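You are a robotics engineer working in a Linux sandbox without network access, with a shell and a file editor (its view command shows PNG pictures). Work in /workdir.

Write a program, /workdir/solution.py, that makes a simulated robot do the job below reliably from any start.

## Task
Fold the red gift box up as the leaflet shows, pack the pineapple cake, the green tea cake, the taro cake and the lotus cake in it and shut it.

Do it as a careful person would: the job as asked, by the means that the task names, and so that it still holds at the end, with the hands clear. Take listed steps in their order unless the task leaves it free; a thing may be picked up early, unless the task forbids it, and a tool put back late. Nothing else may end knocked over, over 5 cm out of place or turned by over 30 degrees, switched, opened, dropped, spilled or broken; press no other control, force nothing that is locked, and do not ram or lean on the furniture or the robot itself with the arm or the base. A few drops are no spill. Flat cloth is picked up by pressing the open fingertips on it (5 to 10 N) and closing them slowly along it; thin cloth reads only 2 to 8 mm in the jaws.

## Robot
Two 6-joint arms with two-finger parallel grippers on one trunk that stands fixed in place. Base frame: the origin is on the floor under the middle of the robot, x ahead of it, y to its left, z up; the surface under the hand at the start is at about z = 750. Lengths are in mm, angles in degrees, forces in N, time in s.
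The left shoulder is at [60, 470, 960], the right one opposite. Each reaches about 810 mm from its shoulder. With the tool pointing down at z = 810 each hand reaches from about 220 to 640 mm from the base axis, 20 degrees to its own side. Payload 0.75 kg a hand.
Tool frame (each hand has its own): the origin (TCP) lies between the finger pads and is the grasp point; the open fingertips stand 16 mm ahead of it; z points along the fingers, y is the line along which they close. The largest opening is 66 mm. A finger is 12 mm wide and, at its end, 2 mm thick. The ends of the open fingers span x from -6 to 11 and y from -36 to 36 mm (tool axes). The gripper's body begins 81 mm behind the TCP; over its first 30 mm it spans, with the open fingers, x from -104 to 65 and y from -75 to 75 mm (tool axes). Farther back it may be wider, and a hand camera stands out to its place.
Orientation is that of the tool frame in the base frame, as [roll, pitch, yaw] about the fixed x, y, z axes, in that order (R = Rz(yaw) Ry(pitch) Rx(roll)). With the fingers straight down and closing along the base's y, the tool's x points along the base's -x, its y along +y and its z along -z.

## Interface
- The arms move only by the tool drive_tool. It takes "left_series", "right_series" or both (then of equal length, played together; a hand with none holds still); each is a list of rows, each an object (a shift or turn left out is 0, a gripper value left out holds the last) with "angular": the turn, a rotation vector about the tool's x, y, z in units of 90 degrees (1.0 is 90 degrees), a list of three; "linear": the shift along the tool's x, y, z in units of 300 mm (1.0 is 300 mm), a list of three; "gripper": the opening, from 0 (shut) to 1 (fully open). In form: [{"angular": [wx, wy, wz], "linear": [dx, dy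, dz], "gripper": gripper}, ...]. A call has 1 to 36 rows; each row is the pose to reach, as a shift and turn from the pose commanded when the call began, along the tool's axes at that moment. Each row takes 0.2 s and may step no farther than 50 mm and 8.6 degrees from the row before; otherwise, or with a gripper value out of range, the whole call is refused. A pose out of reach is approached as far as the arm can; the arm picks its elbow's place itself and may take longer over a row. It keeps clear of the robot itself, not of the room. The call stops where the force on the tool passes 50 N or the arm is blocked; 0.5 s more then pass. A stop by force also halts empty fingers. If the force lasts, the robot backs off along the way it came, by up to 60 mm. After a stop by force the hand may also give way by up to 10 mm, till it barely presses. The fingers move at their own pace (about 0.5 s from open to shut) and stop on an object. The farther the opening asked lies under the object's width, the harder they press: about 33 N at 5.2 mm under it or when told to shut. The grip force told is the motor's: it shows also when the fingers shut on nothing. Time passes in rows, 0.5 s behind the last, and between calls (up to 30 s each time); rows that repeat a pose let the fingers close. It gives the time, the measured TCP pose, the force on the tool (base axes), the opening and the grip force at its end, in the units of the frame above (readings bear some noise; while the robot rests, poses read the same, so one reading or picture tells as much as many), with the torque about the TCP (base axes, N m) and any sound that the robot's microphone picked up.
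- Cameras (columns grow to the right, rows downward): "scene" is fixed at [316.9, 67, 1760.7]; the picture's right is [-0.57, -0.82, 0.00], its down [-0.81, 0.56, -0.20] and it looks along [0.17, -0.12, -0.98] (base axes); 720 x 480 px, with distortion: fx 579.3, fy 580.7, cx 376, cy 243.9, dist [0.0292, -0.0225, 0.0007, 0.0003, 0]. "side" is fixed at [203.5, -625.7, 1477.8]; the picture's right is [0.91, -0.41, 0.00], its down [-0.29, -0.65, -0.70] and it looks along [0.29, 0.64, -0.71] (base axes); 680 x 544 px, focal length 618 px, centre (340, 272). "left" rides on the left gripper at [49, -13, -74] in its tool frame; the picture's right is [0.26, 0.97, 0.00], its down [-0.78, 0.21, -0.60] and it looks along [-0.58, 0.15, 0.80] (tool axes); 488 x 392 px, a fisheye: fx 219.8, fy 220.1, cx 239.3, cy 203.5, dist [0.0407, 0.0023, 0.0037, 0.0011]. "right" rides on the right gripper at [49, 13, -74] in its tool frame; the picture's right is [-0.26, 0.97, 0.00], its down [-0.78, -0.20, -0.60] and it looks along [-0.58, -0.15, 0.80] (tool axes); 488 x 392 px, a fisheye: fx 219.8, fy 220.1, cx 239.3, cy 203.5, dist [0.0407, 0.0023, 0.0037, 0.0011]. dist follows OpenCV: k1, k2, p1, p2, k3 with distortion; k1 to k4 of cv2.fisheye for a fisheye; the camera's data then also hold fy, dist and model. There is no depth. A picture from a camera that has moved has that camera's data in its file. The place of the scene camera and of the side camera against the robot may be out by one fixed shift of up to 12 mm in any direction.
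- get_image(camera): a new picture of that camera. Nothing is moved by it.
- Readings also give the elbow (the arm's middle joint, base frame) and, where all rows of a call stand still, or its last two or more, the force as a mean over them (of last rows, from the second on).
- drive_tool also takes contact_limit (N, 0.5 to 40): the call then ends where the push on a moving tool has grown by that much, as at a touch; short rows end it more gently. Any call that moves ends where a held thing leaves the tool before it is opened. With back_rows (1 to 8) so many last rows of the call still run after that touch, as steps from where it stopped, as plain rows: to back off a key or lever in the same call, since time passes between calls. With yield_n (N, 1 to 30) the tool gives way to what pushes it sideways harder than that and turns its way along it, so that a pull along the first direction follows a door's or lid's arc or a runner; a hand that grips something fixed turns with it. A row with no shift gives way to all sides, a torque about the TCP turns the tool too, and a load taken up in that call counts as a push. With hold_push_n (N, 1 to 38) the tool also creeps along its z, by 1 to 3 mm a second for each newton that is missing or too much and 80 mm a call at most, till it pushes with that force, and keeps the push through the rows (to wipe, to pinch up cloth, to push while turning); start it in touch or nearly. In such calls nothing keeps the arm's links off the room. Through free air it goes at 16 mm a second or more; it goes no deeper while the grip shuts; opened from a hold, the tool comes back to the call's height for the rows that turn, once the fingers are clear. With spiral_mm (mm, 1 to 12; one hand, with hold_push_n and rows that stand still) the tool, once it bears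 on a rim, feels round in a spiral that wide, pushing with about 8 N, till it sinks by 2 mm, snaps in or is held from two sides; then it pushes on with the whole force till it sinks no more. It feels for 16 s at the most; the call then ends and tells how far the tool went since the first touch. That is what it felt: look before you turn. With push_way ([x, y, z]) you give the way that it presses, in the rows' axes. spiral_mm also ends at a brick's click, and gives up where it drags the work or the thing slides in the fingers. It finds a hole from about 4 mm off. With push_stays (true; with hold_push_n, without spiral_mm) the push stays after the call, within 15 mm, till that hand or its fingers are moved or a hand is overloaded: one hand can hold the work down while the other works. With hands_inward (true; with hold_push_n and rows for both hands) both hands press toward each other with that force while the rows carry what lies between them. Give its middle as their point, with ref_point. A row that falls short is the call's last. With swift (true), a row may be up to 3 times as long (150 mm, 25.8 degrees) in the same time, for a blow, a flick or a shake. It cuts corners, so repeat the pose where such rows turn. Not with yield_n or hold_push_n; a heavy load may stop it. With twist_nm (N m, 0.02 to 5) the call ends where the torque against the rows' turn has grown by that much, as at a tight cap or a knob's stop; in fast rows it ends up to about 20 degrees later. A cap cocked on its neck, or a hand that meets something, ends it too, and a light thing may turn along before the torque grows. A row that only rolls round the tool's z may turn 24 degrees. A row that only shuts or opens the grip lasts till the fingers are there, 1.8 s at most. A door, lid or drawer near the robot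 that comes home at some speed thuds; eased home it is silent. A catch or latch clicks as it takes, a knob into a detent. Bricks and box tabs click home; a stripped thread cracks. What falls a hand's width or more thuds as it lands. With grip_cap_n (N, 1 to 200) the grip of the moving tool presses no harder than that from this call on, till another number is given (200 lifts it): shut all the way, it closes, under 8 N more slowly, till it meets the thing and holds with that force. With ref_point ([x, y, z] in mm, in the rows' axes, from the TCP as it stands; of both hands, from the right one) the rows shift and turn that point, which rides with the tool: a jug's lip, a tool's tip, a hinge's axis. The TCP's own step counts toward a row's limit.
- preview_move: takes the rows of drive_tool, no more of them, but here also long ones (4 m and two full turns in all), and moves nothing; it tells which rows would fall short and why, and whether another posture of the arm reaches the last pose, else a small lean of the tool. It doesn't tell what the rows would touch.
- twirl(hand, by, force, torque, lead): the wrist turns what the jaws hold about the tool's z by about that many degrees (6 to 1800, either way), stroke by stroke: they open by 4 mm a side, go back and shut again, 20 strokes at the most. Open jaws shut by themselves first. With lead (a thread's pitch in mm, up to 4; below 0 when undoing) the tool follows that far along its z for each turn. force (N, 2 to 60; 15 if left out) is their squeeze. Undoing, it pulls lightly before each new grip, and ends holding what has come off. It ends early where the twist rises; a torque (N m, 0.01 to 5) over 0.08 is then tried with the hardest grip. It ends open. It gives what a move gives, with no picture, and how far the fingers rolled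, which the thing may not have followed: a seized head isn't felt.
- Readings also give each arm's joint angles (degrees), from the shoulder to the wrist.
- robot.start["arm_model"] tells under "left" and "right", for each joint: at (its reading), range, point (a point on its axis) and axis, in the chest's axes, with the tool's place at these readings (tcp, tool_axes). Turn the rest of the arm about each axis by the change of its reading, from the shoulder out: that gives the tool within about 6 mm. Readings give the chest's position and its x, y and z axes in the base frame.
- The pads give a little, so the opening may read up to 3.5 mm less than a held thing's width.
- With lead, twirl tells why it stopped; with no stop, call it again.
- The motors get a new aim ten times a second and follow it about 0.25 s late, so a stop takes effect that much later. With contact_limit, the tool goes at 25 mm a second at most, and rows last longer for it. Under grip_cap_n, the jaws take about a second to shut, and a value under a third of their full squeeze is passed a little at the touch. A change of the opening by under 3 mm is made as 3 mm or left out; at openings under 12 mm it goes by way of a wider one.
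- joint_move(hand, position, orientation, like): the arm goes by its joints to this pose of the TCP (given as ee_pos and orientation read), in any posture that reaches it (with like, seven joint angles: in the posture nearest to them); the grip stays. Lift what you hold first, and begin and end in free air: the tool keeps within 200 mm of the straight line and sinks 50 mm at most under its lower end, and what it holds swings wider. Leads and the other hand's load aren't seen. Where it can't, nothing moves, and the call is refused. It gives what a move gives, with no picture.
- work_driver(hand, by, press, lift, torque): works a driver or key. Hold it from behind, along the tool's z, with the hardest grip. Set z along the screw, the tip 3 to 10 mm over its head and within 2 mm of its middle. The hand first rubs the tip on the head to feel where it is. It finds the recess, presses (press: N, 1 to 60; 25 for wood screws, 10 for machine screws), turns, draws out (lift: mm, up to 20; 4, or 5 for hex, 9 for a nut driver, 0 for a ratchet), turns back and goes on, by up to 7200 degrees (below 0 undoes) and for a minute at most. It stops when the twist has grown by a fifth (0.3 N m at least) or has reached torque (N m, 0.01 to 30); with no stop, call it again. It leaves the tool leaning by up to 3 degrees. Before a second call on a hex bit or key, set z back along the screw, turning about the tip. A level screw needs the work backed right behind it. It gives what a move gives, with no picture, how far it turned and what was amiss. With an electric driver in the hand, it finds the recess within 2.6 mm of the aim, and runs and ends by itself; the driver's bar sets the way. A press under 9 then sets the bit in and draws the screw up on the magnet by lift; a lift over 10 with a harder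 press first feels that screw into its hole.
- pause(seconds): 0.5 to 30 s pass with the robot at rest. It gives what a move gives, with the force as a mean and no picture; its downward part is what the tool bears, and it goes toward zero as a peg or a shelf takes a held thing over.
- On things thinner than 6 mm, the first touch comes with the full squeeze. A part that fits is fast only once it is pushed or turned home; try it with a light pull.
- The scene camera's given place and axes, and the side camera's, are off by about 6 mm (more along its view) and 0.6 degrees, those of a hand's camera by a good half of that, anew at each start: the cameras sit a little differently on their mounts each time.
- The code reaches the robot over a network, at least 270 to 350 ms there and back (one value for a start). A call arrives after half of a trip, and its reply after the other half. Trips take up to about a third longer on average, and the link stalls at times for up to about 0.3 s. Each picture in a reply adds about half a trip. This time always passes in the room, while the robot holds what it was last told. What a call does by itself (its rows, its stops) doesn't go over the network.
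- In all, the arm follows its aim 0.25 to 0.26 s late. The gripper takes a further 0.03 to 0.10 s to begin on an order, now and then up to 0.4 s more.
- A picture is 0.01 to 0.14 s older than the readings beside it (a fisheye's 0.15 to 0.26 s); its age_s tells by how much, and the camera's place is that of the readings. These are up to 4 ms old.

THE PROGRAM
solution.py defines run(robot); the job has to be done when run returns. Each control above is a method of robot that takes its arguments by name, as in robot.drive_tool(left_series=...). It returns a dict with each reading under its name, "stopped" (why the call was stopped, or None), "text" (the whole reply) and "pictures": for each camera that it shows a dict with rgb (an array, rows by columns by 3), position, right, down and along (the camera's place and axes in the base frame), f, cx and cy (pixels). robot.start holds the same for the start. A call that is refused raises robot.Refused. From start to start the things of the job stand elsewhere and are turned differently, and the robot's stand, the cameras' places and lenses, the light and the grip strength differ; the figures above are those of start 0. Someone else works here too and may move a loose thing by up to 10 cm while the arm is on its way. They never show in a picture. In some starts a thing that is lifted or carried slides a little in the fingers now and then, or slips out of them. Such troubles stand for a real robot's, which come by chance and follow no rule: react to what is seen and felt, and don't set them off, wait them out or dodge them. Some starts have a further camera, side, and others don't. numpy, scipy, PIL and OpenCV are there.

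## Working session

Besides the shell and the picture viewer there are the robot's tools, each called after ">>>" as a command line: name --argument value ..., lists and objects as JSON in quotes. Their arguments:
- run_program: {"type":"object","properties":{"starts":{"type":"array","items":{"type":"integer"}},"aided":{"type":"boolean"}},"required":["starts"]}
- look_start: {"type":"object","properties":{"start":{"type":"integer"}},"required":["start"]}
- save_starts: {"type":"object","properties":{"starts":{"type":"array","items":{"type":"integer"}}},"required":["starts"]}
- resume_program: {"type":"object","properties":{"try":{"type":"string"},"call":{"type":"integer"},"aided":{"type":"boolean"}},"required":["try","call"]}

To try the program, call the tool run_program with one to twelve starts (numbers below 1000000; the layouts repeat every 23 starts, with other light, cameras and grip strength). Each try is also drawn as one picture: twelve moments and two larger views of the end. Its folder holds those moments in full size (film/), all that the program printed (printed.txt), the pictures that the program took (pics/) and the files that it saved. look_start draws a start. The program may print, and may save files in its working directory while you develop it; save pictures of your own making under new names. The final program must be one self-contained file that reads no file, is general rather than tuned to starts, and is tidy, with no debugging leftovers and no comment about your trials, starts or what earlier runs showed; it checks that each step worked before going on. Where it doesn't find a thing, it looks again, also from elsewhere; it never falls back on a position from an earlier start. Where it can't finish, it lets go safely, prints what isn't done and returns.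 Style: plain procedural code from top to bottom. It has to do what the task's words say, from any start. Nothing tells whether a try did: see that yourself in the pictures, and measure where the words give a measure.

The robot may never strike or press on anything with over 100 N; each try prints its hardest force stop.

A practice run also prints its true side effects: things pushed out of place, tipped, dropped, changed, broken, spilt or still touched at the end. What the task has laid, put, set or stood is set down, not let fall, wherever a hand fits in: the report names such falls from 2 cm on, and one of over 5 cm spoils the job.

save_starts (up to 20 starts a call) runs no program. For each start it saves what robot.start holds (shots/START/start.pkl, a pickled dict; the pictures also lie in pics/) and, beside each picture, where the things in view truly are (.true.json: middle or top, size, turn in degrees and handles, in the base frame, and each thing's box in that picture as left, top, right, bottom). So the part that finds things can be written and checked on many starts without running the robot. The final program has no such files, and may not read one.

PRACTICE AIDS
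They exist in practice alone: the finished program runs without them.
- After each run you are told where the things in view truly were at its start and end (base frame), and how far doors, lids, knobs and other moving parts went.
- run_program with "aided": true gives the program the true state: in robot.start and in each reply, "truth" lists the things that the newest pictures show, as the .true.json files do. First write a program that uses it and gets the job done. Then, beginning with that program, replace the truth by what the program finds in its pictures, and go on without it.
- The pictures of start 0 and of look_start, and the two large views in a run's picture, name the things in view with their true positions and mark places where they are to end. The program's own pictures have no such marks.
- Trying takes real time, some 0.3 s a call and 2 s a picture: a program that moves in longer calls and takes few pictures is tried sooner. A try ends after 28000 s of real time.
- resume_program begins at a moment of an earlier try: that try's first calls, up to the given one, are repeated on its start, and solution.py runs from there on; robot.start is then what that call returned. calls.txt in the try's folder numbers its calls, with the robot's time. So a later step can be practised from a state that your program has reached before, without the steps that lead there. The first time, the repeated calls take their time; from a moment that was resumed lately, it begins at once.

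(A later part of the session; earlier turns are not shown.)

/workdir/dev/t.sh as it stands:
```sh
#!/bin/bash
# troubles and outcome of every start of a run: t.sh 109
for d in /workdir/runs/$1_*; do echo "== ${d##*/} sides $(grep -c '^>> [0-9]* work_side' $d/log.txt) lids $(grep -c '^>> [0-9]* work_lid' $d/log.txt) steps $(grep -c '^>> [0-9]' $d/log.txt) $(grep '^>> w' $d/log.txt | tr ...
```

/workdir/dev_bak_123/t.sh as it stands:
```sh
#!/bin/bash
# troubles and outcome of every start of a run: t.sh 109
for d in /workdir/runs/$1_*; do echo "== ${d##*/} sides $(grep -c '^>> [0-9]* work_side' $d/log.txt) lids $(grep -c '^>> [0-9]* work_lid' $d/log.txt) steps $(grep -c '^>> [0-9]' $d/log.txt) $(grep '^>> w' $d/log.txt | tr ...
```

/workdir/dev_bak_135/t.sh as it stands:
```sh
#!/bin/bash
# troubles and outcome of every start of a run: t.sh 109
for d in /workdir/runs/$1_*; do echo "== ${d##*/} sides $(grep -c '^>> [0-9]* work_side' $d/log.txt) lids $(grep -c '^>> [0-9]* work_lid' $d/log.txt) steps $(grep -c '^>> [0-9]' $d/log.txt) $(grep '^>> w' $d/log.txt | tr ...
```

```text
truly, at the start (base frame, mm): red gift box middle [295.0, -14.0, 749.0], turned -82.0 degrees; pineapple cake middle [372.0, 193.0, 759.0], turned 99.0 degrees; red gift box inside top [299.0, -13.0, 751.0], turned -82.0 degrees; green tea cake middle [584.0, 120.0, 759.0], turned -127.0 degrees; taro cake middle [403.0, -350.0, 759.0], turned 157.0 degrees; lotus cake middle [423.0, -210.0, 759.0], turned -5.0 degrees; red gift box right back ear middle [389.0, -110.0, 749.0], turned to 0.0 degrees (shut 90.0, open 0.0); red gift box right inner wall middle [320.0, -186.0, 749.0], turned to 0.0 degrees (shut 90.0, open 0.0); red gift box right wall top middle [316.0, -157.0, 749.0], turned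 to 0.0 degrees (shut 90.0, open 0.0); red gift box right outer wall middle [312.0, -128.0, 749.0], turned to -0.0 degrees (shut 90.0, open 0.0); red gift box right lid wing middle [468.0, -86.0, 749.0], turned to 0.0 degrees (shut 90.0, open 0.0); red gift box right front ear middle [232.0, -133.0, 749.0], turned to -0.0 degrees (shut 90.0, open 0.0); red gift box back wall middle [375.0, -2.0, 749.0], turned to -0.0 degrees (shut 90.0, open 0.0); red gift box left back ear middle [358.0, 105.0, 749.0], turned to 0.0 degrees (shut 90.0, open 0.0); red gift box lid middle [453.0, 9.0, 749.0], turned to -0.0 degrees (shut 90.0, open 0.0); red gift box left outer wall middle [278.0, 100.0, 749.0], turned to -0.0 degrees (shut 90.0, open 0.0)
truly, at the end (base frame, mm): red gift box right wall top middle [429.0, 117.0, 802.0], turned to 93.5 degrees (shut 90.0, open 0.0); red gift box left wall top middle [428.0, -54.0, 802.0], turned to 93.2 degrees (shut 90.0, open 0.0); red gift box right outer wall middle [429.0, 120.0, 776.0], turned to 89.5 degrees (shut 90.0, open 0.0); red gift box right lid wing middle [428.0, 109.0, 781.0], turned to 88.8 degrees (shut 90.0, open 0.0); red gift box right inner wall middle [429.0, 113.0, 776.0], turned to 85.7 degrees (shut 90.0, open 0.0); red gift box left outer wall middle [428.0, -57.0, 776.0], turned to 89.5 degrees (shut 90.0, open 0.0); red gift box left lid wing middle [427.0, -46.0, 781.0], turned to 88.8 degrees (shut 90.0, open 0.0); red gift box left inner wall middle [428.0, -50.0, 776.0], turned to 86.0 degrees (shut 90.0, open 0.0); red gift box lid middle [428.0, 32.0, 800.0], turned to 91.5 degrees (shut 90.0, open 0.0); red gift box back wall middle [375.0, 32.0, 776.0], turned to 91.0 degrees (shut 90.0,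 open 0.0); red gift box front wall middle [482.0, 31.0, 775.0], turned to 89.4 degrees (shut 90.0, open 0.0); leaflet middle [758.0, -21.0, 880.0], turned -104.0 degrees
truly, parts that move: red gift box right back ear turns from 90 (shut) to 0 (open) degrees: 0 at the start, -74.6 to 163.4 on the way, 89.5 at the end; red gift box right inner wall turns from 90 (shut) to 0 (open) degrees: 0 at the start, -0.1 to 119.8 on the way, 85.7 at the end; red gift box right wall top turns from 90 (shut) to 0 (open) degrees: 0 at the start, -5.6 to 95.2 on the way, 93.5 at the end; red gift box right outer wall turns from 90 (shut) to 0 (open) degrees: -0 at the start, -0.4 to 90.5 on the way, 89.5 at the end; red gift box right lid wing turns from 90 (shut) to 0 (open) degrees: 0 at the start, 0 to 88.9 on the way, 88.8 at the end; red gift box right front ear turns from 90 (shut) to 0 (open) degrees: -0 at the start, -61.1 to 153.9 on the way, 89.5 at the end; red gift box back wall turns from 90 (shut) to 0 (open) degrees: -0 at the start, -1.3 to 160.9 on the way, 91 at the end; red gift box left back ear turns from 90 (shut) to 0 (open) degrees: 0 at the start, -36.2 to 162.7 on the way, 89.5 at the end

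start 1055: the program ran to its end; ended at 1150 s after 568 calls; force stops 0; side effects: none; picture: runs/186_start1055/film.png
truly, at the start (base frame, mm): red gift box middle [533.0, -2.0, 757.0], turned 87.0 degrees; pineapple cake middle [608.0, 274.0, 767.0], turned -134.0 degrees; red gift box inside top [529.0, -1.0, 759.0], turned 87.0 degrees; green tea cake middle [451.0, 363.0, 767.0], turned 13.0 degrees; taro cake middle [399.0, -216.0, 767.0], turned -5.0 degrees; lotus cake middle [672.0, -222.0, 767.0], turned -154.0 degrees; red gift box left lid wing middle [368.0, -90.0, 757.0], turned to 0.0 degrees (shut 90.0, open 0.0); red gift box left back ear middle [449.0, -106.0, 757.0], turned to 0.0 degrees (shut 90.0, open 0.0); red gift box left inner wall middle [525.0, -176.0, 757.0], turned to 0.0 degrees (shut 90.0, open 0.0); red gift box left wall top middle [526.0, -146.0, 757.0], turned to 0.0 degrees (shut 90.0, open 0.0); red gift box left outer wall middle [528.0, -117.0, 757.0], turned to -0.0 degrees (shut 90.0, open 0.0); red gift box lid middle [374.0, 6.0, 757.0], turned to -0.0 degrees (shut 90.0, open 0.0); red gift box back wall middle [452.0, 2.0, 757.0], turned to -0.0 degrees (shut 90.0, open 0.0); red gift box tuck flap middle [299.0, 9.0, 757.0], turned to -0.0 degrees (shut 90.0, open 0.0); red gift box right lid wing middle [377.0, 102.0, 757.0], turned to 0.0 degrees (shut 90.0, open 0.0); red gift box left front ear middle [607.0, -114.0, 757.0], turned to -0.0 degrees (shut 90.0, open 0.0)
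truly, at the end (base frame, mm): red gift box middle [417.0, 30.0, 757.0], turned 94.0 degrees; red gift box right wall top middle [411.0, 115.0, 810.0], turned to 92.8 degrees (shut 90.0, open 0.0); red gift box left wall top middle [424.0, -55.0, 810.0], turned to 93.1 degrees (shut 90.0, open 0.0); red gift box right outer wall middle [411.0, 118.0, 784.0], turned to 89.5 degrees (shut 90.0, open 0.0); red gift box right lid wing middle [411.0, 107.0, 789.0], turned to 88.8 degrees (shut 90.0, open 0.0); red gift box right inner wall middle [411.0, 111.0, 784.0], turned to 86.4 degrees (shut 90.0, open 0.0); red gift box left outer wall middle [424.0, -58.0, 784.0], turned to 89.5 degrees (shut 90.0, open 0.0); red gift box left lid wing middle [423.0, -47.0, 789.0], turned to 88.8 degrees (shut 90.0, open 0.0); red gift box left inner wall middle [424.0, -51.0, 784.0], turned to 86.1 degrees (shut 90.0, open 0.0); red gift box lid middle [417.0, 30.0, 808.0], turned to 91.3 degrees (shut 90.0, open 0.0); red gift box back wall middle [364.0, 26.0, 784.0], turned to 91.2 degrees (shut 90.0, open 0.0); red gift box front wall middle [472.0, 34.0, 784.0], turned to 89.3 degrees (shut 90.0, open 0.0)
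truly, parts that move: red gift box left lid wing turns from 90 (shut) to 0 (open) degrees: 0 at the start, 0 to 93.4 on the way, 88.8 at the end; red gift box left back ear turns from 90 (shut) to 0 (open) degrees: 0 at the start, -34.2 to 161 on the way, 89.5 at the end; red gift box left inner wall turns from 90 (shut) to 0 (open) degrees: 0 at the start, 0 to 115.5 on the way, 86.1 at the end; red gift box left wall top turns from 90 (shut) to 0 (open) degrees: 0 at the start, -2.4 to 96.4 on the way, 93.1 at the end; red gift box left outer wall turns from 90 (shut) to 0 (open) degrees: -0 at the start, -1.7 to 90.5 on the way, 89.5 at the end; red gift box lid turns from 90 (shut) to 0 (open) degrees: -0 at the start, -99.1 to 91.5 on the way, 91.3 at the end; red gift box back wall turns from 90 (shut) to 0 (open) degrees: -0 at the start, -0 to 159.9 on the way, 91.2 at the end; red gift box tuck flap turns from 90 (shut) to 0 (open) degrees: -0 at the start, -0.7 to 111.6 on the way, 88.2 at the end

start 1056: the program ran to its end; ended at 524 s after 388 calls; force stops 0; side effects: none; picture: runs/186_start1056/film.png
truly, at the start (base frame, mm): red gift box middle [356.0, 37.0, 748.0], turned -89.0 degrees; pineapple cake middle [311.0, 292.0, 757.0], turned -75.0 degrees; red gift box inside top [360.0, 37.0, 749.0], turned -89.0 degrees; green tea cake middle [508.0, 268.0, 757.0], turned 103.0 degrees; taro cake middle [426.0, -216.0, 757.0], turned -149.0 degrees; lotus cake middle [440.0, -311.0, 757.0], turned -125.0 degrees; red gift box left inner wall middle [352.0, 211.0, 748.0], turned to 0.0 degrees (shut 90.0, open 0.0); red gift box left wall top middle [353.0, 182.0, 748.0], turned to 0.0 degrees (shut 90.0, open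 0.0); red gift box left outer wall middle [354.0, 152.0, 748.0], turned to -0.0 degrees (shut 90.0, open 0.0); red gift box left back ear middle [433.0, 147.0, 748.0], turned to 0.0 degrees (shut 90.0, open 0.0); red gift box left front ear middle [275.0, 144.0, 748.0], turned to -0.0 degrees (shut 90.0, open 0.0); red gift box left lid wing middle [515.0, 137.0, 748.0], turned to 0.0 degrees (shut 90.0, open 0.0); red gift box right inner wall middle [360.0, -137.0, 748.0], turned to 0.0 degrees (shut 90.0, open 0.0); red gift box right wall top middle [359.0, -108.0, 748.0], turned to 0.0 degrees (shut 90.0, open 0.0); red gift box right outer wall middle [359.0, -78.0, 748.0], turned to -0.0 degrees (shut 90.0, open 0.0); red gift box right front ear middle [280.0, -73.0, 748.0], turned to -0.0 degrees (shut 90.0, open 0.0)
truly, at the end (base frame, mm): red gift box middle [356.0, 37.0, 748.0], turned -89.0 degrees; pineapple cake middle [310.0, 295.0, 757.0], turned -75.0 degrees; red gift box inside top [360.0, 37.0, 749.0], turned -89.0 degrees; green tea cake middle [508.0, 268.0, 757.0], turned 103.0 degrees; taro cake middle [426.0, -216.0, 757.0], turned -149.0 degrees; lotus cake middle [440.0, -311.0, 757.0], turned -125.0 degrees; red gift box left inner wall middle [352.0, 211.0, 748.0], turned to 0.0 degrees (shut 90.0, open 0.0); red gift box left wall top middle [353.0, 182.0, 748.0], turned to 0.0 degrees (shut 90.0, open 0.0); red gift box left back ear middle [433.0, 147.0, 748.0], turned to 0.0 degrees (shut 90.0, open 0.0); red gift box left outer wall middle [354.0, 152.0, 748.0], turned to -0.0 degrees (shut 90.0, open 0.0); red gift box right inner wall middle [360.0, -137.0, 748.0], turned to 0.0 degrees (shut 90.0, open 0.0); red gift box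 left lid wing middle [515.0, 137.0, 748.0], turned to 0.0 degrees (shut 90.0, open 0.0); red gift box left front ear middle [275.0, 144.0, 748.0], turned to -0.0 degrees (shut 90.0, open 0.0); red gift box right wall top middle [359.0, -108.0, 748.0], turned to 0.0 degrees (shut 90.0, open 0.0)
truly, parts that move: red gift box left inner wall turns from 90 (shut) to 0 (open) degrees: 0 at the start, 0 to 0 on the way, 0 at the end; red gift box left wall top turns from 90 (shut) to 0 (open) degrees: 0 at the start, 0 to 0 on the way, 0 at the end; red gift box left outer wall turns from 90 (shut) to 0 (open) degrees: -0 at the start, -0 to -0 on the way, -0 at the end; red gift box left back ear turns from 90 (shut) to 0 (open) degrees: 0 at the start, 0 to 0 on the way, 0 at the end; red gift box left front ear turns from 90 (shut) to 0 (open) degrees: -0 at the start, -0 to -0 on the way, -0 at the end; red gift box left lid wing turns from 90 (shut) to 0 (open) degrees: 0 at the start, 0 to 0 on the way, 0 at the end; red gift box right inner wall turns from 90 (shut) to 0 (open) degrees: 0 at the start, 0 to 0 on the way, 0 at the end; red gift box right wall top turns from 90 (shut) to 0 (open) degrees: 0 at the start, 0 to 0 on the way, 0 at the end

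start 1057: the program ran to its end; ended at 1272 s after 626 calls; force stops 0; side effects: none; picture: runs/186_start1057/film.png
truly, at the start (base frame, mm): red gift box middle [432.0, 128.0, 745.0], turned -70.0 degrees; pineapple cake middle [367.0, 468.0, 755.0], turned -24.0 degrees; red gift box inside top [436.0, 129.0, 747.0], turned -70.0 degrees; green tea cake middle [472.0, 367.0, 755.0], turned 139.0 degrees; taro cake middle [489.0, -266.0, 755.0], turned -170.0 degrees; lotus cake middle [620.0, -178.0, 755.0], turned -137.0 degrees; red gift box right front ear middle [395.0, -1.0, 745.0], turned to -0.0 degrees (shut 90.0, open 0.0); red gift box left wall top middle [382.0, 264.0, 745.0], turned to 0.0 degrees (shut 90.0, open 0.0); red gift box left outer wall middle [393.0, 236.0, 745.0], turned to -0.0 degrees (shut 90.0, open 0.0); red gift box left inner wall middle [372.0, 292.0, 745.0], turned to 0.0 degrees (shut 90.0, open 0.0); red gift box left back ear middle [469.0, 257.0, 745.0], turned to 0.0 degrees (shut 90.0, open 0.0); red gift box right inner wall middle [491.0, -36.0, 745.0], turned to 0.0 degrees (shut 90.0, open 0.0); red gift box left front ear middle [321.0, 203.0, 745.0], turned to -0.0 degrees (shut 90.0, open 0.0); red gift box right wall top middle [481.0, -8.0, 745.0], turned to 0.0 degrees (shut 90.0, open 0.0); red gift box right outer wall middle [471.0, 20.0, 745.0], turned to -0.0 degrees (shut 90.0, open 0.0); red gift box left lid wing middle [550.0, 273.0, 745.0], turned to 0.0 degrees (shut 90.0, open 0.0)
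truly, at the end (base frame, mm): red gift box left wall top middle [425.0, -54.0, 798.0], turned to 93.3 degrees (shut 90.0, open 0.0); red gift box right wall top middle [419.0, 117.0, 798.0], turned to 93.5 degrees (shut 90.0, open 0.0); red gift box left outer wall middle [425.0, -57.0, 772.0], turned to 89.5 degrees (shut 90.0, open 0.0); red gift box left lid wing middle [424.0, -46.0, 777.0], turned to 88.8 degrees (shut 90.0, open 0.0); red gift box left inner wall middle [425.0, -50.0, 772.0], turned to 85.9 degrees (shut 90.0, open 0.0); red gift box right outer wall middle [419.0, 120.0, 772.0], turned to 89.5 degrees (shut 90.0, open 0.0); red gift box right lid wing middle [419.0, 109.0, 777.0], turned to 88.8 degrees (shut 90.0, open 0.0); red gift box right inner wall middle [420.0, 113.0, 772.0], turned to 85.7 degrees (shut 90.0, open 0.0); red gift box lid middle [422.0, 31.0, 796.0], turned to 91.5 degrees (shut 90.0, open 0.0); red gift box back wall middle [369.0, 30.0, 772.0], turned to 91.1 degrees (shut 90.0, open 0.0); red gift box tuck flap middle [473.0, 33.0, 771.0], turned to 88.0 degrees (shut 90.0, open 0.0); red gift box front wall middle [477.0, 33.0, 772.0], turned to 89.3 degrees (shut 90.0, open 0.0); leaflet middle [802.0, 57.0, 877.0], turned -91.0 degrees
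truly, parts that move: red gift box right front ear turns from 90 (shut) to 0 (open) degrees: -0 at the start, -51.8 to 154.8 on the way, 89.5 at the end; red gift box left wall top turns from 90 (shut) to 0 (open) degrees: 0 at the start, -2.9 to 95.1 on the way, 93.3 at the end; red gift box left outer wall turns from 90 (shut) to 0 (open) degrees: -0 at the start, -0 to 90.5 on the way, 89.5 at the end; red gift box left inner wall turns from 90 (shut) to 0 (open) degrees: 0 at the start, -0.1 to 120.4 on the way, 85.9 at the end; red gift box left back ear turns from 90 (shut) to 0 (open) degrees: 0 at the start, -32.8 to 161.9 on the way, 89.5 at the end; red gift box right inner wall turns from 90 (shut) to 0 (open) degrees: 0 at the start, -0.3 to 124.4 on the way, 85.7 at the end; red gift box left front ear turns from 90 (shut) to 0 (open) degrees: -0 at the start, -51.8 to 155.5 on the way, 89.5 at the end; red gift box right wall top turns from 90 (shut) to 0 (open) degrees: 0 at the start, -2.9 to 94.9 on the way, 93.5 at the end

start 1058: the program ran to its end; ended at 1438 s after 708 calls; force stops 0; side effects: none; picture: runs/186_start1058/film.png
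truly, at the start (base frame, mm): red gift box middle [452.0, -95.0, 751.0], turned 48.0 degrees; pineapple cake middle [509.0, 319.0, 761.0], turned 73.0 degrees; red gift box inside top [449.0, -92.0, 753.0], turned 48.0 degrees; green tea cake middle [607.0, 136.0, 761.0], turned 119.0 degrees; taro cake middle [537.0, -279.0, 761.0], turned -132.0 degrees; lotus cake middle [505.0, -383.0, 761.0], turned -37.0 degrees; red gift box right lid wing middle [397.0, 84.0, 751.0], turned to 0.0 degrees (shut 90.0, open 0.0); red gift box tuck flap middle [277.0, 62.0, 751.0], turned to -0.0 degrees (shut 90.0, open 0.0); red gift box lid middle [333.0, 12.0, 751.0], turned to -0.0 degrees (shut 90.0, open 0.0); red gift box right back ear middle [466.0, 39.0, 751.0], turned to 0.0 degrees (shut 90.0, open 0.0); red gift box back wall middle [392.0, -41.0, 751.0], turned to -0.0 degrees (shut 90.0, open 0.0); red gift box left lid wing middle [268.0, -59.0, 751.0], turned to 0.0 degrees (shut 90.0, open 0.0); red gift box left inner wall middle [336.0, -225.0, 751.0], turned to 0.0 degrees (shut 90.0, open 0.0); red gift box left wall top middle [355.0, -203.0, 751.0], turned to 0.0 degrees (shut 90.0, open 0.0); red gift box left outer wall middle [375.0, -180.0, 751.0], turned to -0.0 degrees (shut 90.0, open 0.0); red gift box left front ear middle [439.0, -228.0, 751.0], turned to -0.0 degrees (shut 90.0, open 0.0)
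truly, at the end (base frame, mm): red gift box left wall top middle [418.0, -59.0, 804.0], turned to 93.6 degrees (shut 90.0, open 0.0); red gift box right wall top middle [416.0, 112.0, 804.0], turned to 93.3 degrees (shut 90.0, open 0.0); red gift box left outer wall middle [418.0, -62.0, 778.0], turned to 89.5 degrees (shut 90.0, open 0.0); red gift box left lid wing middle [418.0, -51.0, 783.0], turned to 88.8 degrees (shut 90.0, open 0.0); red gift box left inner wall middle [418.0, -55.0, 778.0], turned to 85.6 degrees (shut 90.0, open 0.0); red gift box right outer wall middle [416.0, 115.0, 778.0], turned to 89.5 degrees (shut 90.0, open 0.0); red gift box right lid wing middle [416.0, 104.0, 783.0], turned to 88.8 degrees (shut 90.0, open 0.0); red gift box right inner wall middle [416.0, 108.0, 778.0], turned to 85.9 degrees (shut 90.0, open 0.0); red gift box lid middle [417.0, 27.0, 802.0], turned to 91.4 degrees (shut 90.0, open 0.0); red gift box back wall middle [364.0, 26.0, 778.0], turned to 91.2 degrees (shut 90.0, open 0.0); red gift box front wall middle [471.0, 27.0, 778.0], turned to 89.3 degrees (shut 90.0, open 0.0); leaflet middle [811.0, -46.0, 882.0], turned -100.0 degrees
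truly, parts that move: red gift box right lid wing turns from 90 (shut) to 0 (open) degrees: 0 at the start, 0 to 94.8 on the way, 88.8 at the end; red gift box tuck flap turns from 90 (shut) to 0 (open) degrees: -0 at the start, -1 to 119.5 on the way, 88.1 at the end; red gift box lid turns from 90 (shut) to 0 (open) degrees: -0 at the start, -98.4 to 91.4 on the way, 91.4 at the end; red gift box right back ear turns from 90 (shut) to 0 (open) degrees: 0 at the start, -73.1 to 163.2 on the way, 89.5 at the end; red gift box back wall turns from 90 (shut) to 0 (open) degrees: -0 at the start, -0 to 160.5 on the way, 91.2 at the end; red gift box left lid wing turns from 90 (shut) to 0 (open) degrees: 0 at the start, -0.8 to 93.7 on the way, 88.8 at the end; red gift box left inner wall turns from 90 (shut) to 0 (open) degrees: 0 at the start, -0.1 to 116.5 on the way, 85.6 at the end; red gift box left wall top turns from 90 (shut) to 0 (open) degrees: 0 at the start, -2.6 to 95.1 on the way, 93.6 at the end

start 1059: the program ran to its end; ended at 1177 s after 643 calls; force stops 0; side effects: cake pineapple broken; picture: runs/186_start1059/film.png
truly, at the start (base frame, mm): red gift box middle [420.0, 152.0, 755.0], turned -68.0 degrees; pineapple cake middle [378.0, 407.0, 765.0], turned 60.0 degrees; red gift box inside top [423.0, 154.0, 757.0], turned -68.0 degrees; green tea cake middle [504.0, 407.0, 765.0], turned 59.0 degrees; taro cake middle [389.0, -126.0, 765.0], turned 23.0 degrees; lotus cake middle [570.0, -81.0, 765.0], turned 90.0 degrees; red gift box right front ear middle [386.0, 22.0, 755.0], turned to -0.0 degrees (shut 90.0, open 0.0); red gift box left front ear middle [306.0, 224.0, 755.0], turned to -0.0 degrees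 (shut 90.0, open 0.0); red gift box left outer wall middle [378.0, 259.0, 755.0], turned to -0.0 degrees (shut 90.0, open 0.0); red gift box left wall top middle [367.0, 287.0, 755.0], turned to 0.0 degrees (shut 90.0, open 0.0); red gift box left inner wall middle [356.0, 314.0, 755.0], turned to 0.0 degrees (shut 90.0, open 0.0); red gift box front wall middle [345.0, 123.0, 755.0], turned to 0.0 degrees (shut 90.0, open 0.0); red gift box left back ear middle [454.0, 282.0, 755.0], turned to 0.0 degrees (shut 90.0, open 0.0); red gift box right outer wall middle [462.0, 45.0, 755.0], turned to -0.0 degrees (shut 90.0, open 0.0); red gift box right wall top middle [473.0, 17.0, 755.0], turned to 0.0 degrees (shut 90.0, open 0.0); red gift box right inner wall middle [484.0, -10.0, 755.0], turned to 0.0 degrees (shut 90.0, open 0.0)
truly, at the end (base frame, mm): red gift box middle [401.0, 9.0, 755.0], turned 91.0 degrees; pineapple cake middle [340.0, 442.0, 765.0], turned 60.0 degrees; red gift box inside top [397.0, 9.0, 757.0], turned 91.0 degrees; green tea cake middle [341.0, 559.0, 765.0], turned 59.0 degrees; taro cake middle [417.0, -20.0, 768.0], turned 89.0 degrees; lotus cake middle [376.0, -21.0, 768.0], turned 90.0 degrees; red gift box right lid wing middle [306.0, 104.0, 845.0], turned to 1.1 degrees (shut 90.0, open 0.0); red gift box left lid wing middle [309.0, -88.0, 845.0], turned to 1.1 degrees (shut 90.0, open 0.0); red gift box right wall top middle [400.0, 94.0, 808.0], turned to 93.4 degrees (shut 90.0, open 0.0); red gift box left wall top middle [402.0, -76.0, 808.0], turned to 92.9 degrees (shut 90.0, open 0.0); red gift box right outer wall middle [400.0, 97.0, 782.0], turned to 89.5 degrees (shut 90.0, open 0.0); red gift box right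 front ear middle [431.0, 94.0, 781.0], turned to 89.5 degrees (shut 90.0, open 0.0); red gift box right inner wall middle [400.0, 90.0, 782.0], turned to 85.9 degrees (shut 90.0, open 0.0); red gift box left outer wall middle [402.0, -80.0, 782.0], turned to 89.5 degrees (shut 90.0, open 0.0); red gift box left inner wall middle [402.0, -73.0, 782.0], turned to 86.3 degrees (shut 90.0, open 0.0)
truly, parts that move: red gift box right front ear turns from 90 (shut) to 0 (open) degrees: -0 at the start, -45.2 to 155.2 on the way, 89.5 at the end; red gift box left front ear turns from 90 (shut) to 0 (open) degrees: -0 at the start, -45.2 to 154.5 on the way, 89.5 at the end; red gift box left outer wall turns from 90 (shut) to 0 (open) degrees: -0 at the start, -0 to 90.5 on the way, 89.5 at the end; red gift box left wall top turns from 90 (shut) to 0 (open) degrees: 0 at the start, -3 to 94.5 on the way, 92.9 at the end; red gift box left inner wall turns from 90 (shut) to 0 (open) degrees: 0 at the start, -0.4 to 116.8 on the way, 86.3 at the end; red gift box front wall turns from 90 (shut) to 0 (open) degrees: 0 at the start, 0 to 152.5 on the way, 89.4 at the end; red gift box left back ear turns from 90 (shut) to 0 (open) degrees: 0 at the start, -33.4 to 160.5 on the way, 89.5 at the end; red gift box right outer wall turns from 90 (shut) to 0 (open) degrees: -0 at the start, -0 to 90.6 on the way, 89.5 at the end

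start 1060: the program ran to its end; ended at 545 s after 386 calls; force stops 0; side effects: none; picture: runs/186_start1060/film.png
truly, at the start (base frame, mm): red gift box middle [396.0, 18.0, 743.0], turned -35.0 degrees; pineapple cake middle [324.0, 535.0, 752.0], turned -56.0 degrees; red gift box inside top [398.0, 21.0, 744.0], turned -35.0 degrees; green tea cake middle [367.0, 406.0, 752.0], turned -96.0 degrees; taro cake middle [414.0, -206.0, 752.0], turned 29.0 degrees; lotus cake middle [595.0, -188.0, 752.0], turned 42.0 degrees; red gift box left front ear middle [262.0, 16.0, 743.0], turned to -0.0 degrees (shut 90.0, open 0.0); red gift box front wall middle [349.0, -47.0, 743.0], turned to 0.0 degrees (shut 90.0, open 0.0); red gift box left outer wall middle [302.0, 85.0, 743.0], turned to -0.0 degrees (shut 90.0, open 0.0); red gift box left wall top middle [278.0, 102.0, 743.0], turned to 0.0 degrees (shut 90.0, open 0.0); red gift box right front ear middle [438.0, -109.0, 743.0], turned to -0.0 degrees (shut 90.0, open 0.0); red gift box left lid wing middle [411.0, 205.0, 743.0], turned to 0.0 degrees (shut 90.0, open 0.0); red gift box left inner wall middle [254.0, 119.0, 743.0], turned to 0.0 degrees (shut 90.0, open 0.0); red gift box right outer wall middle [490.0, -49.0, 743.0], turned to -0.0 degrees (shut 90.0, open 0.0); red gift box left back ear middle [353.0, 145.0, 743.0], turned to 0.0 degrees (shut 90.0, open 0.0); red gift box back wall middle [443.0, 84.0, 743.0], turned to -0.0 degrees (shut 90.0, open 0.0)
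truly, at the end (base frame, mm): red gift box middle [396.0, 18.0, 743.0], turned -35.0 degrees; pineapple cake middle [324.0, 535.0, 752.0], turned -56.0 degrees; red gift box inside top [398.0, 21.0, 744.0], turned -35.0 degrees; green tea cake middle [367.0, 406.0, 752.0], turned -96.0 degrees; taro cake middle [404.0, -214.0, 752.0], turned 31.0 degrees; lotus cake middle [595.0, -188.0, 752.0], turned 42.0 degrees; red gift box left lid wing middle [411.0, 205.0, 743.0], turned to 0.0 degrees (shut 90.0, open 0.0); red gift box tuck flap middle [532.0, 209.0, 743.0], turned to -0.0 degrees (shut 90.0, open 0.0); red gift box lid middle [488.0, 148.0, 743.0], turned to -0.0 degrees (shut 90.0, open 0.0); red gift box left back ear middle [353.0, 145.0, 743.0], turned to 0.0 degrees (shut 90.0, open 0.0); red gift box right front ear middle [438.0, -109.0, 743.0], turned to -0.0 degrees (shut 90.0, open 0.0)
truly, parts that move: red gift box left front ear turns from 90 (shut) to 0 (open) degrees: -0 at the start, -0 to -0 on the way, -0 at the end; red gift box front wall turns from 90 (shut) to 0 (open) degrees: 0 at the start, 0 to 0 on the way, 0 at the end; red gift box left outer wall turns from 90 (shut) to 0 (open) degrees: -0 at the start, -0 to -0 on the way, -0 at the end; red gift box left wall top turns from 90 (shut) to 0 (open) degrees: 0 at the start, 0 to 0 on the way, 0 at the end; red gift box right front ear turns from 90 (shut) to 0 (open) degrees: -0 at the start, -0 to -0 on the way, -0 at the end; red gift box left lid wing turns from 90 (shut) to 0 (open) degrees: 0 at the start, 0 to 0 on the way, 0 at the end; red gift box left inner wall turns from 90 (shut) to 0 (open) degrees: 0 at the start, 0 to 0 on the way, 0 at the end; red gift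 box right outer wall turns from 90 (shut) to 0 (open) degrees: -0 at the start, -0 to -0 on the way, -0 at the end

start 1061: the program ran to its end; ended at 1414 s after 690 calls; force stops 0; side effects: none; picture: runs/186_start1061/film.png
truly, at the start (base frame, mm): red gift box middle [425.0, 109.0, 748.0], turned 113.0 degrees; pineapple cake middle [457.0, 338.0, 758.0], turned 148.0 degrees; red gift box inside top [421.0, 108.0, 750.0], turned 113.0 degrees; green tea cake middle [337.0, 352.0, 758.0], turned -103.0 degrees; taro cake middle [291.0, -192.0, 758.0], turned 65.0 degrees; lotus cake middle [413.0, -248.0, 758.0], turned -122.0 degrees; red gift box left lid wing middle [315.0, -43.0, 748.0], turned to 0.0 degrees (shut 90.0, open 0.0); red gift box tuck flap middle [209.0, 17.0, 748.0], turned to -0.0 degrees (shut 90.0, open 0.0); red gift box lid middle [278.0, 46.0, 748.0], turned to -0.0 degrees (shut 90.0, open 0.0); red gift box left back ear middle [395.0, -22.0, 748.0], turned to 0.0 degrees (shut 90.0, open 0.0); red gift box back wall middle [350.0, 77.0, 748.0], turned to -0.0 degrees (shut 90.0, open 0.0); red gift box right inner wall middle [356.0, 269.0, 748.0], turned to 0.0 degrees (shut 90.0, open 0.0); red gift box right wall top middle [368.0, 242.0, 748.0], turned to 0.0 degrees (shut 90.0, open 0.0); red gift box right outer wall middle [379.0, 215.0, 748.0], turned to -0.0 degrees (shut 90.0, open 0.0); red gift box right back ear middle [309.0, 178.0, 748.0], turned to 0.0 degrees (shut 90.0, open 0.0); red gift box left outer wall middle [470.0, 3.0, 748.0], turned to -0.0 degrees (shut 90.0, open 0.0)
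truly, at the end (base frame, mm): red gift box right wall top middle [419.0, 115.0, 801.0], turned to 93.5 degrees (shut 90.0, open 0.0); red gift box left wall top middle [427.0, -55.0, 801.0], turned to 93.2 degrees (shut 90.0, open 0.0); red gift box right outer wall middle [419.0, 118.0, 775.0], turned to 89.5 degrees (shut 90.0, open 0.0); red gift box left outer wall middle [427.0, -58.0, 775.0], turned to 89.5 degrees (shut 90.0, open 0.0); red gift box right lid wing middle [419.0, 107.0, 780.0], turned to 88.8 degrees (shut 90.0, open 0.0); red gift box left lid wing middle [426.0, -47.0, 780.0], turned to 88.8 degrees (shut 90.0, open 0.0); red gift box right inner wall middle [419.0, 111.0, 775.0], turned to 85.7 degrees (shut 90.0, open 0.0); red gift box left inner wall middle [426.0, -51.0, 775.0], turned to 86.0 degrees (shut 90.0, open 0.0); red gift box lid middle [422.0, 30.0, 799.0], turned to 91.5 degrees (shut 90.0, open 0.0); red gift box back wall middle [369.0, 28.0, 775.0], turned to 91.0 degrees (shut 90.0, open 0.0); red gift box front wall middle [477.0, 32.0, 774.0], turned to 89.4 degrees (shut 90.0, open 0.0); leaflet middle [738.0, -5.0, 879.0], turned -86.0 degrees
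truly, parts that move: red gift box left lid wing turns from 90 (shut) to 0 (open) degrees: 0 at the start, 0 to 98.9 on the way, 88.8 at the end; red gift box tuck flap turns from 90 (shut) to 0 (open) degrees: -0 at the start, -0 to 115.6 on the way, 88 at the end; red gift box lid turns from 90 (shut) to 0 (open) degrees: -0 at the start, -98.1 to 91.5 on the way, 91.5 at the end; red gift box left back ear turns from 90 (shut) to 0 (open) degrees: 0 at the start, -70.4 to 161.2 on the way, 89.5 at the end; red gift box back wall turns from 90 (shut) to 0 (open) degrees: -0 at the start, -0.8 to 160 on the way, 91 at the end; red gift box right inner wall turns from 90 (shut) to 0 (open) degrees: 0 at the start, -1 to 131.5 on the way, 85.7 at the end; red gift box right wall top turns from 90 (shut) to 0 (open) degrees: 0 at the start, -7.2 to 95.1 on the way, 93.5 at the end; red gift box right outer wall turns from 90 (shut) to 0 (open) degrees: -0 at the start, -0 to 90.6 on the way, 89.5 at the end

start 1062: the program ran to its end; ended at 1162 s after 561 calls; force stops 0; side effects: none; picture: runs/186_start1062/film.png
truly, at the start (base frame, mm): red gift box middle [414.0, -7.0, 755.0], turned 16.0 degrees; pineapple cake middle [604.0, 150.0, 764.0], turned 23.0 degrees; red gift box inside top [413.0, -3.0, 756.0], turned 16.0 degrees; green tea cake middle [350.0, 337.0, 764.0], turned -51.0 degrees; taro cake middle [561.0, -367.0, 764.0], turned -66.0 degrees; lotus cake middle [405.0, -479.0, 764.0], turned 7.0 degrees; red gift box left front ear middle [332.0, -113.0, 755.0], turned to -0.0 degrees (shut 90.0, open 0.0); red gift box lid middle [369.0, 146.0, 755.0], turned to -0.0 degrees (shut 90.0, open 0.0); red gift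 box left lid wing middle [276.0, 120.0, 755.0], turned to 0.0 degrees (shut 90.0, open 0.0); red gift box back wall middle [391.0, 70.0, 755.0], turned to -0.0 degrees (shut 90.0, open 0.0); red gift box left back ear middle [287.0, 39.0, 755.0], turned to 0.0 degrees (shut 90.0, open 0.0); red gift box front wall middle [436.0, -84.0, 755.0], turned to 0.0 degrees (shut 90.0, open 0.0); red gift box tuck flap middle [348.0, 218.0, 755.0], turned to -0.0 degrees (shut 90.0, open 0.0); red gift box left outer wall middle [303.0, -39.0, 755.0], turned to -0.0 degrees (shut 90.0, open 0.0); red gift box right lid wing middle [461.0, 174.0, 755.0], turned to 0.0 degrees (shut 90.0, open 0.0); red gift box left wall top middle [275.0, -48.0, 755.0], turned to 0.0 degrees (shut 90.0, open 0.0)
truly, at the end (base frame, mm): red gift box left wall top middle [420.0, -62.0, 808.0], turned to 93.5 degrees (shut 90.0, open 0.0); red gift box right wall top middle [421.0, 109.0, 808.0], turned to 93.1 degrees (shut 90.0, open 0.0); red gift box left outer wall middle [420.0, -65.0, 781.0], turned to 89.5 degrees (shut 90.0, open 0.0); red gift box left lid wing middle [419.0, -54.0, 786.0], turned to 88.8 degrees (shut 90.0, open 0.0); red gift box left inner wall middle [420.0, -58.0, 781.0], turned to 85.8 degrees (shut 90.0, open 0.0); red gift box right outer wall middle [421.0, 112.0, 781.0], turned to 89.5 degrees (shut 90.0, open 0.0); red gift box right lid wing middle [420.0, 101.0, 786.0], turned to 88.8 degrees (shut 90.0, open 0.0); red gift box right inner wall middle [421.0, 105.0, 781.0], turned to 86.1 degrees (shut 90.0, open 0.0); red gift box lid middle [420.0, 23.0, 805.0], turned to 91.4 degrees (shut 90.0, open 0.0); red gift box back wall middle [367.0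, 24.0, 781.0], turned to 91.1 degrees (shut 90.0, open 0.0); red gift box front wall middle [475.0, 23.0, 781.0], turned to 89.4 degrees (shut 90.0, open 0.0); leaflet middle [749.0, -11.0, 886.0], turned -95.0 degrees
truly, parts that move: red gift box left front ear turns from 90 (shut) to 0 (open) degrees: -0 at the start, -56 to 154.5 on the way, 89.5 at the end; red gift box lid turns from 90 (shut) to 0 (open) degrees: -0 at the start, -97.3 to 91.5 on the way, 91.4 at the end; red gift box left lid wing turns from 90 (shut) to 0 (open) degrees: 0 at the start, -0.2 to 95.6 on the way, 88.8 at the end; red gift box back wall turns from 90 (shut) to 0 (open) degrees: -0 at the start, -0 to 160.1 on the way, 91.1 at the end; red gift box left back ear turns from 90 (shut) to 0 (open) degrees: 0 at the start, -34.5 to 160.5 on the way, 89.5 at the end; red gift box front wall turns from 90 (shut) to 0 (open) degrees: 0 at the start, 0 to 155.5 on the way, 89.4 at the end; red gift box tuck flap turns from 90 (shut) to 0 (open) degrees: -0 at the start, -0.6 to 115.1 on the way, 88.1 at the end; red gift box left outer wall turns from 90 (shut) to 0 (open) degrees: -0 at the start, -0 to 90.5 on the way, 89.5 at the end
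```

```bash
cd /workdir/dev && ./t.sh 186 | cut -c1-300 | head -120
```

```text
== 186_start1051 sides 6 lids 1 steps 39  w 8.0 w 8.4
The box is folded, packed and shut.
== 186_start1052 sides 6 lids 2 steps 40  w 8.2 w 8.0
TROUBLE the pineapple cake isn't in the fingers ['park:1501', 'pick:1478']
The box is folded, packed and shut.
== 186_start1053 sides 6 lids 0 steps 31  w 9.2 w 17.5
TROUBLE the taro cake isn't in the fingers ['pack:1530', 'pick:1478']
TROUBLE the taro cake isn't in the fingers ['pack:1530', 'pick:1478']
TROUBLE the taro cake isn't in the fingers ['pack:1530', 'pick:1478']
TROUBLE the taro cake isn't in the fingers ['pack:1530', 'pick:1478']
TROUBLE the taro cake isn't packed ['pack_cakes:1835']
Not done: pack the cakes; shut the lid.
== 186_start1054 sides 6 lids 1 steps 40  w 8.4 w 19.2
TROUBLE the taro cake isn't in the fingers ['park:1501', 'pick:1478']
The box is folded, packed and shut.
== 186_start1055 sides 6 lids 1 steps 36  w 8.0 w 18.4
The box is folded, packed and shut.
== 186_start1056 sides 0 lids 0 steps 12 
TROUBLE the pineapple cake isn't in the fingers ['park:1501', 'pick:1478']
TROUBLE the pineapple cake isn't in the fingers ['park:1501', 'pick:1478']
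TROUBLE the pineapple cake isn't in the fingers ['park:1501', 'pick:1478']
TROUBLE the pineapple cake isn't in the fingers ['park:1501', 'pick:1478']
TROUBLE the pineapple cake isn't in the fingers ['park:1501', 'pick:1478']
TROUBLE the pineapple cake isn't in the fingers ['park:1501', 'pick:1478']
TROUBLE the pineapple cake isn't in the fingers ['park:1501', 'pick:1478']
TROUBLE the pineapple cake isn't in the fingers ['park:1501', 'pick:1478']
TROUBLE the pineapple cake isn't in the fingers ['park:1501', 'pick:1478']
TROUBLE the pineapple cake isn't in the fingers ['park:1501', 'pick:1478']
TROUBLE the cakes can't be moved out of the way ['clear_bench:1708']
Not done: find the cakes and make room; bring the flat box t
== 186_start1057 sides 6 lids 1 steps 39  w 9.6 w 17.6
TROUBLE the pineapple cake isn't in the fingers ['pack:1530', 'pick:1478']
TROUBLE the pineapple cake isn't in the fingers ['pack:1530', 'pick:1478']
The box is folded, packed and shut.
== 186_start1058 sides 6 lids 1 steps 49  w 8.1 w 17.7
TROUBLE stopped in row 16 (left hand): the force on the tool changed by as much as was asked ['drag_blank:817']
TROUBLE the flat box is out of reach ['push_blank:890']
The box is folded, packed and shut.
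== 186_start1059 sides 6 lids 0 steps 36  w 8.2 w 18.0
   ! 492 heard: crack
TROUBLE the pineapple cake isn't in the fingers ['pack:1530', 'pick:1478']
TROUBLE the pineapple cake isn't in the fingers ['pack:1530', 'pick:1478']
TROUBLE the pineapple cake isn't in the fingers ['pack:1530', 'pick:1478']
TROUBLE the pineapple cake isn't in the fingers ['pack:1530', 'pick:1478']
TROUBLE the pineapple cake isn't packed ['pack_cakes:1835']
Not done: pack the cakes; shut the lid.
== 186_start1060 sides 0 lids 0 steps 12 
TROUBLE the taro cake isn't in the fingers ['park:1501', 'pick:1478']
TROUBLE the taro cake isn't in the fingers ['park:1501', 'pick:1478']
TROUBLE the taro cake isn't in the fingers ['park:1501', 'pick:1478']
TROUBLE the taro cake isn't in the fingers ['park:1501', 'pick:1478']
TROUBLE the taro cake isn't in the fingers ['park:1501', 'pick:1478']
TROUBLE the taro cake isn't in the fingers ['park:1501', 'pick:1478']
TROUBLE the taro cake isn't in the fingers ['park:1501', 'pick:1478']
TROUBLE the taro cake isn't in the fingers ['park:1501', 'pick:1478']
TROUBLE the taro cake isn't in the fingers ['park:1501', 'pick:1478']
TROUBLE the taro cake isn't in the fingers ['park:1501', 'pick:1478']
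TROUBLE the cakes can't be moved out of the way ['clear_bench:1708']
Not done: find the cakes and make room; bring the flat box t
== 186_start1061 sides 6 lids 1 steps 41  w 9.2 w 8.1
The box is folded, packed and shut.
== 186_start1062 sides 6 lids 1 steps 37  w 8.2 w 17.8
The box is folded, packed and shut.
```

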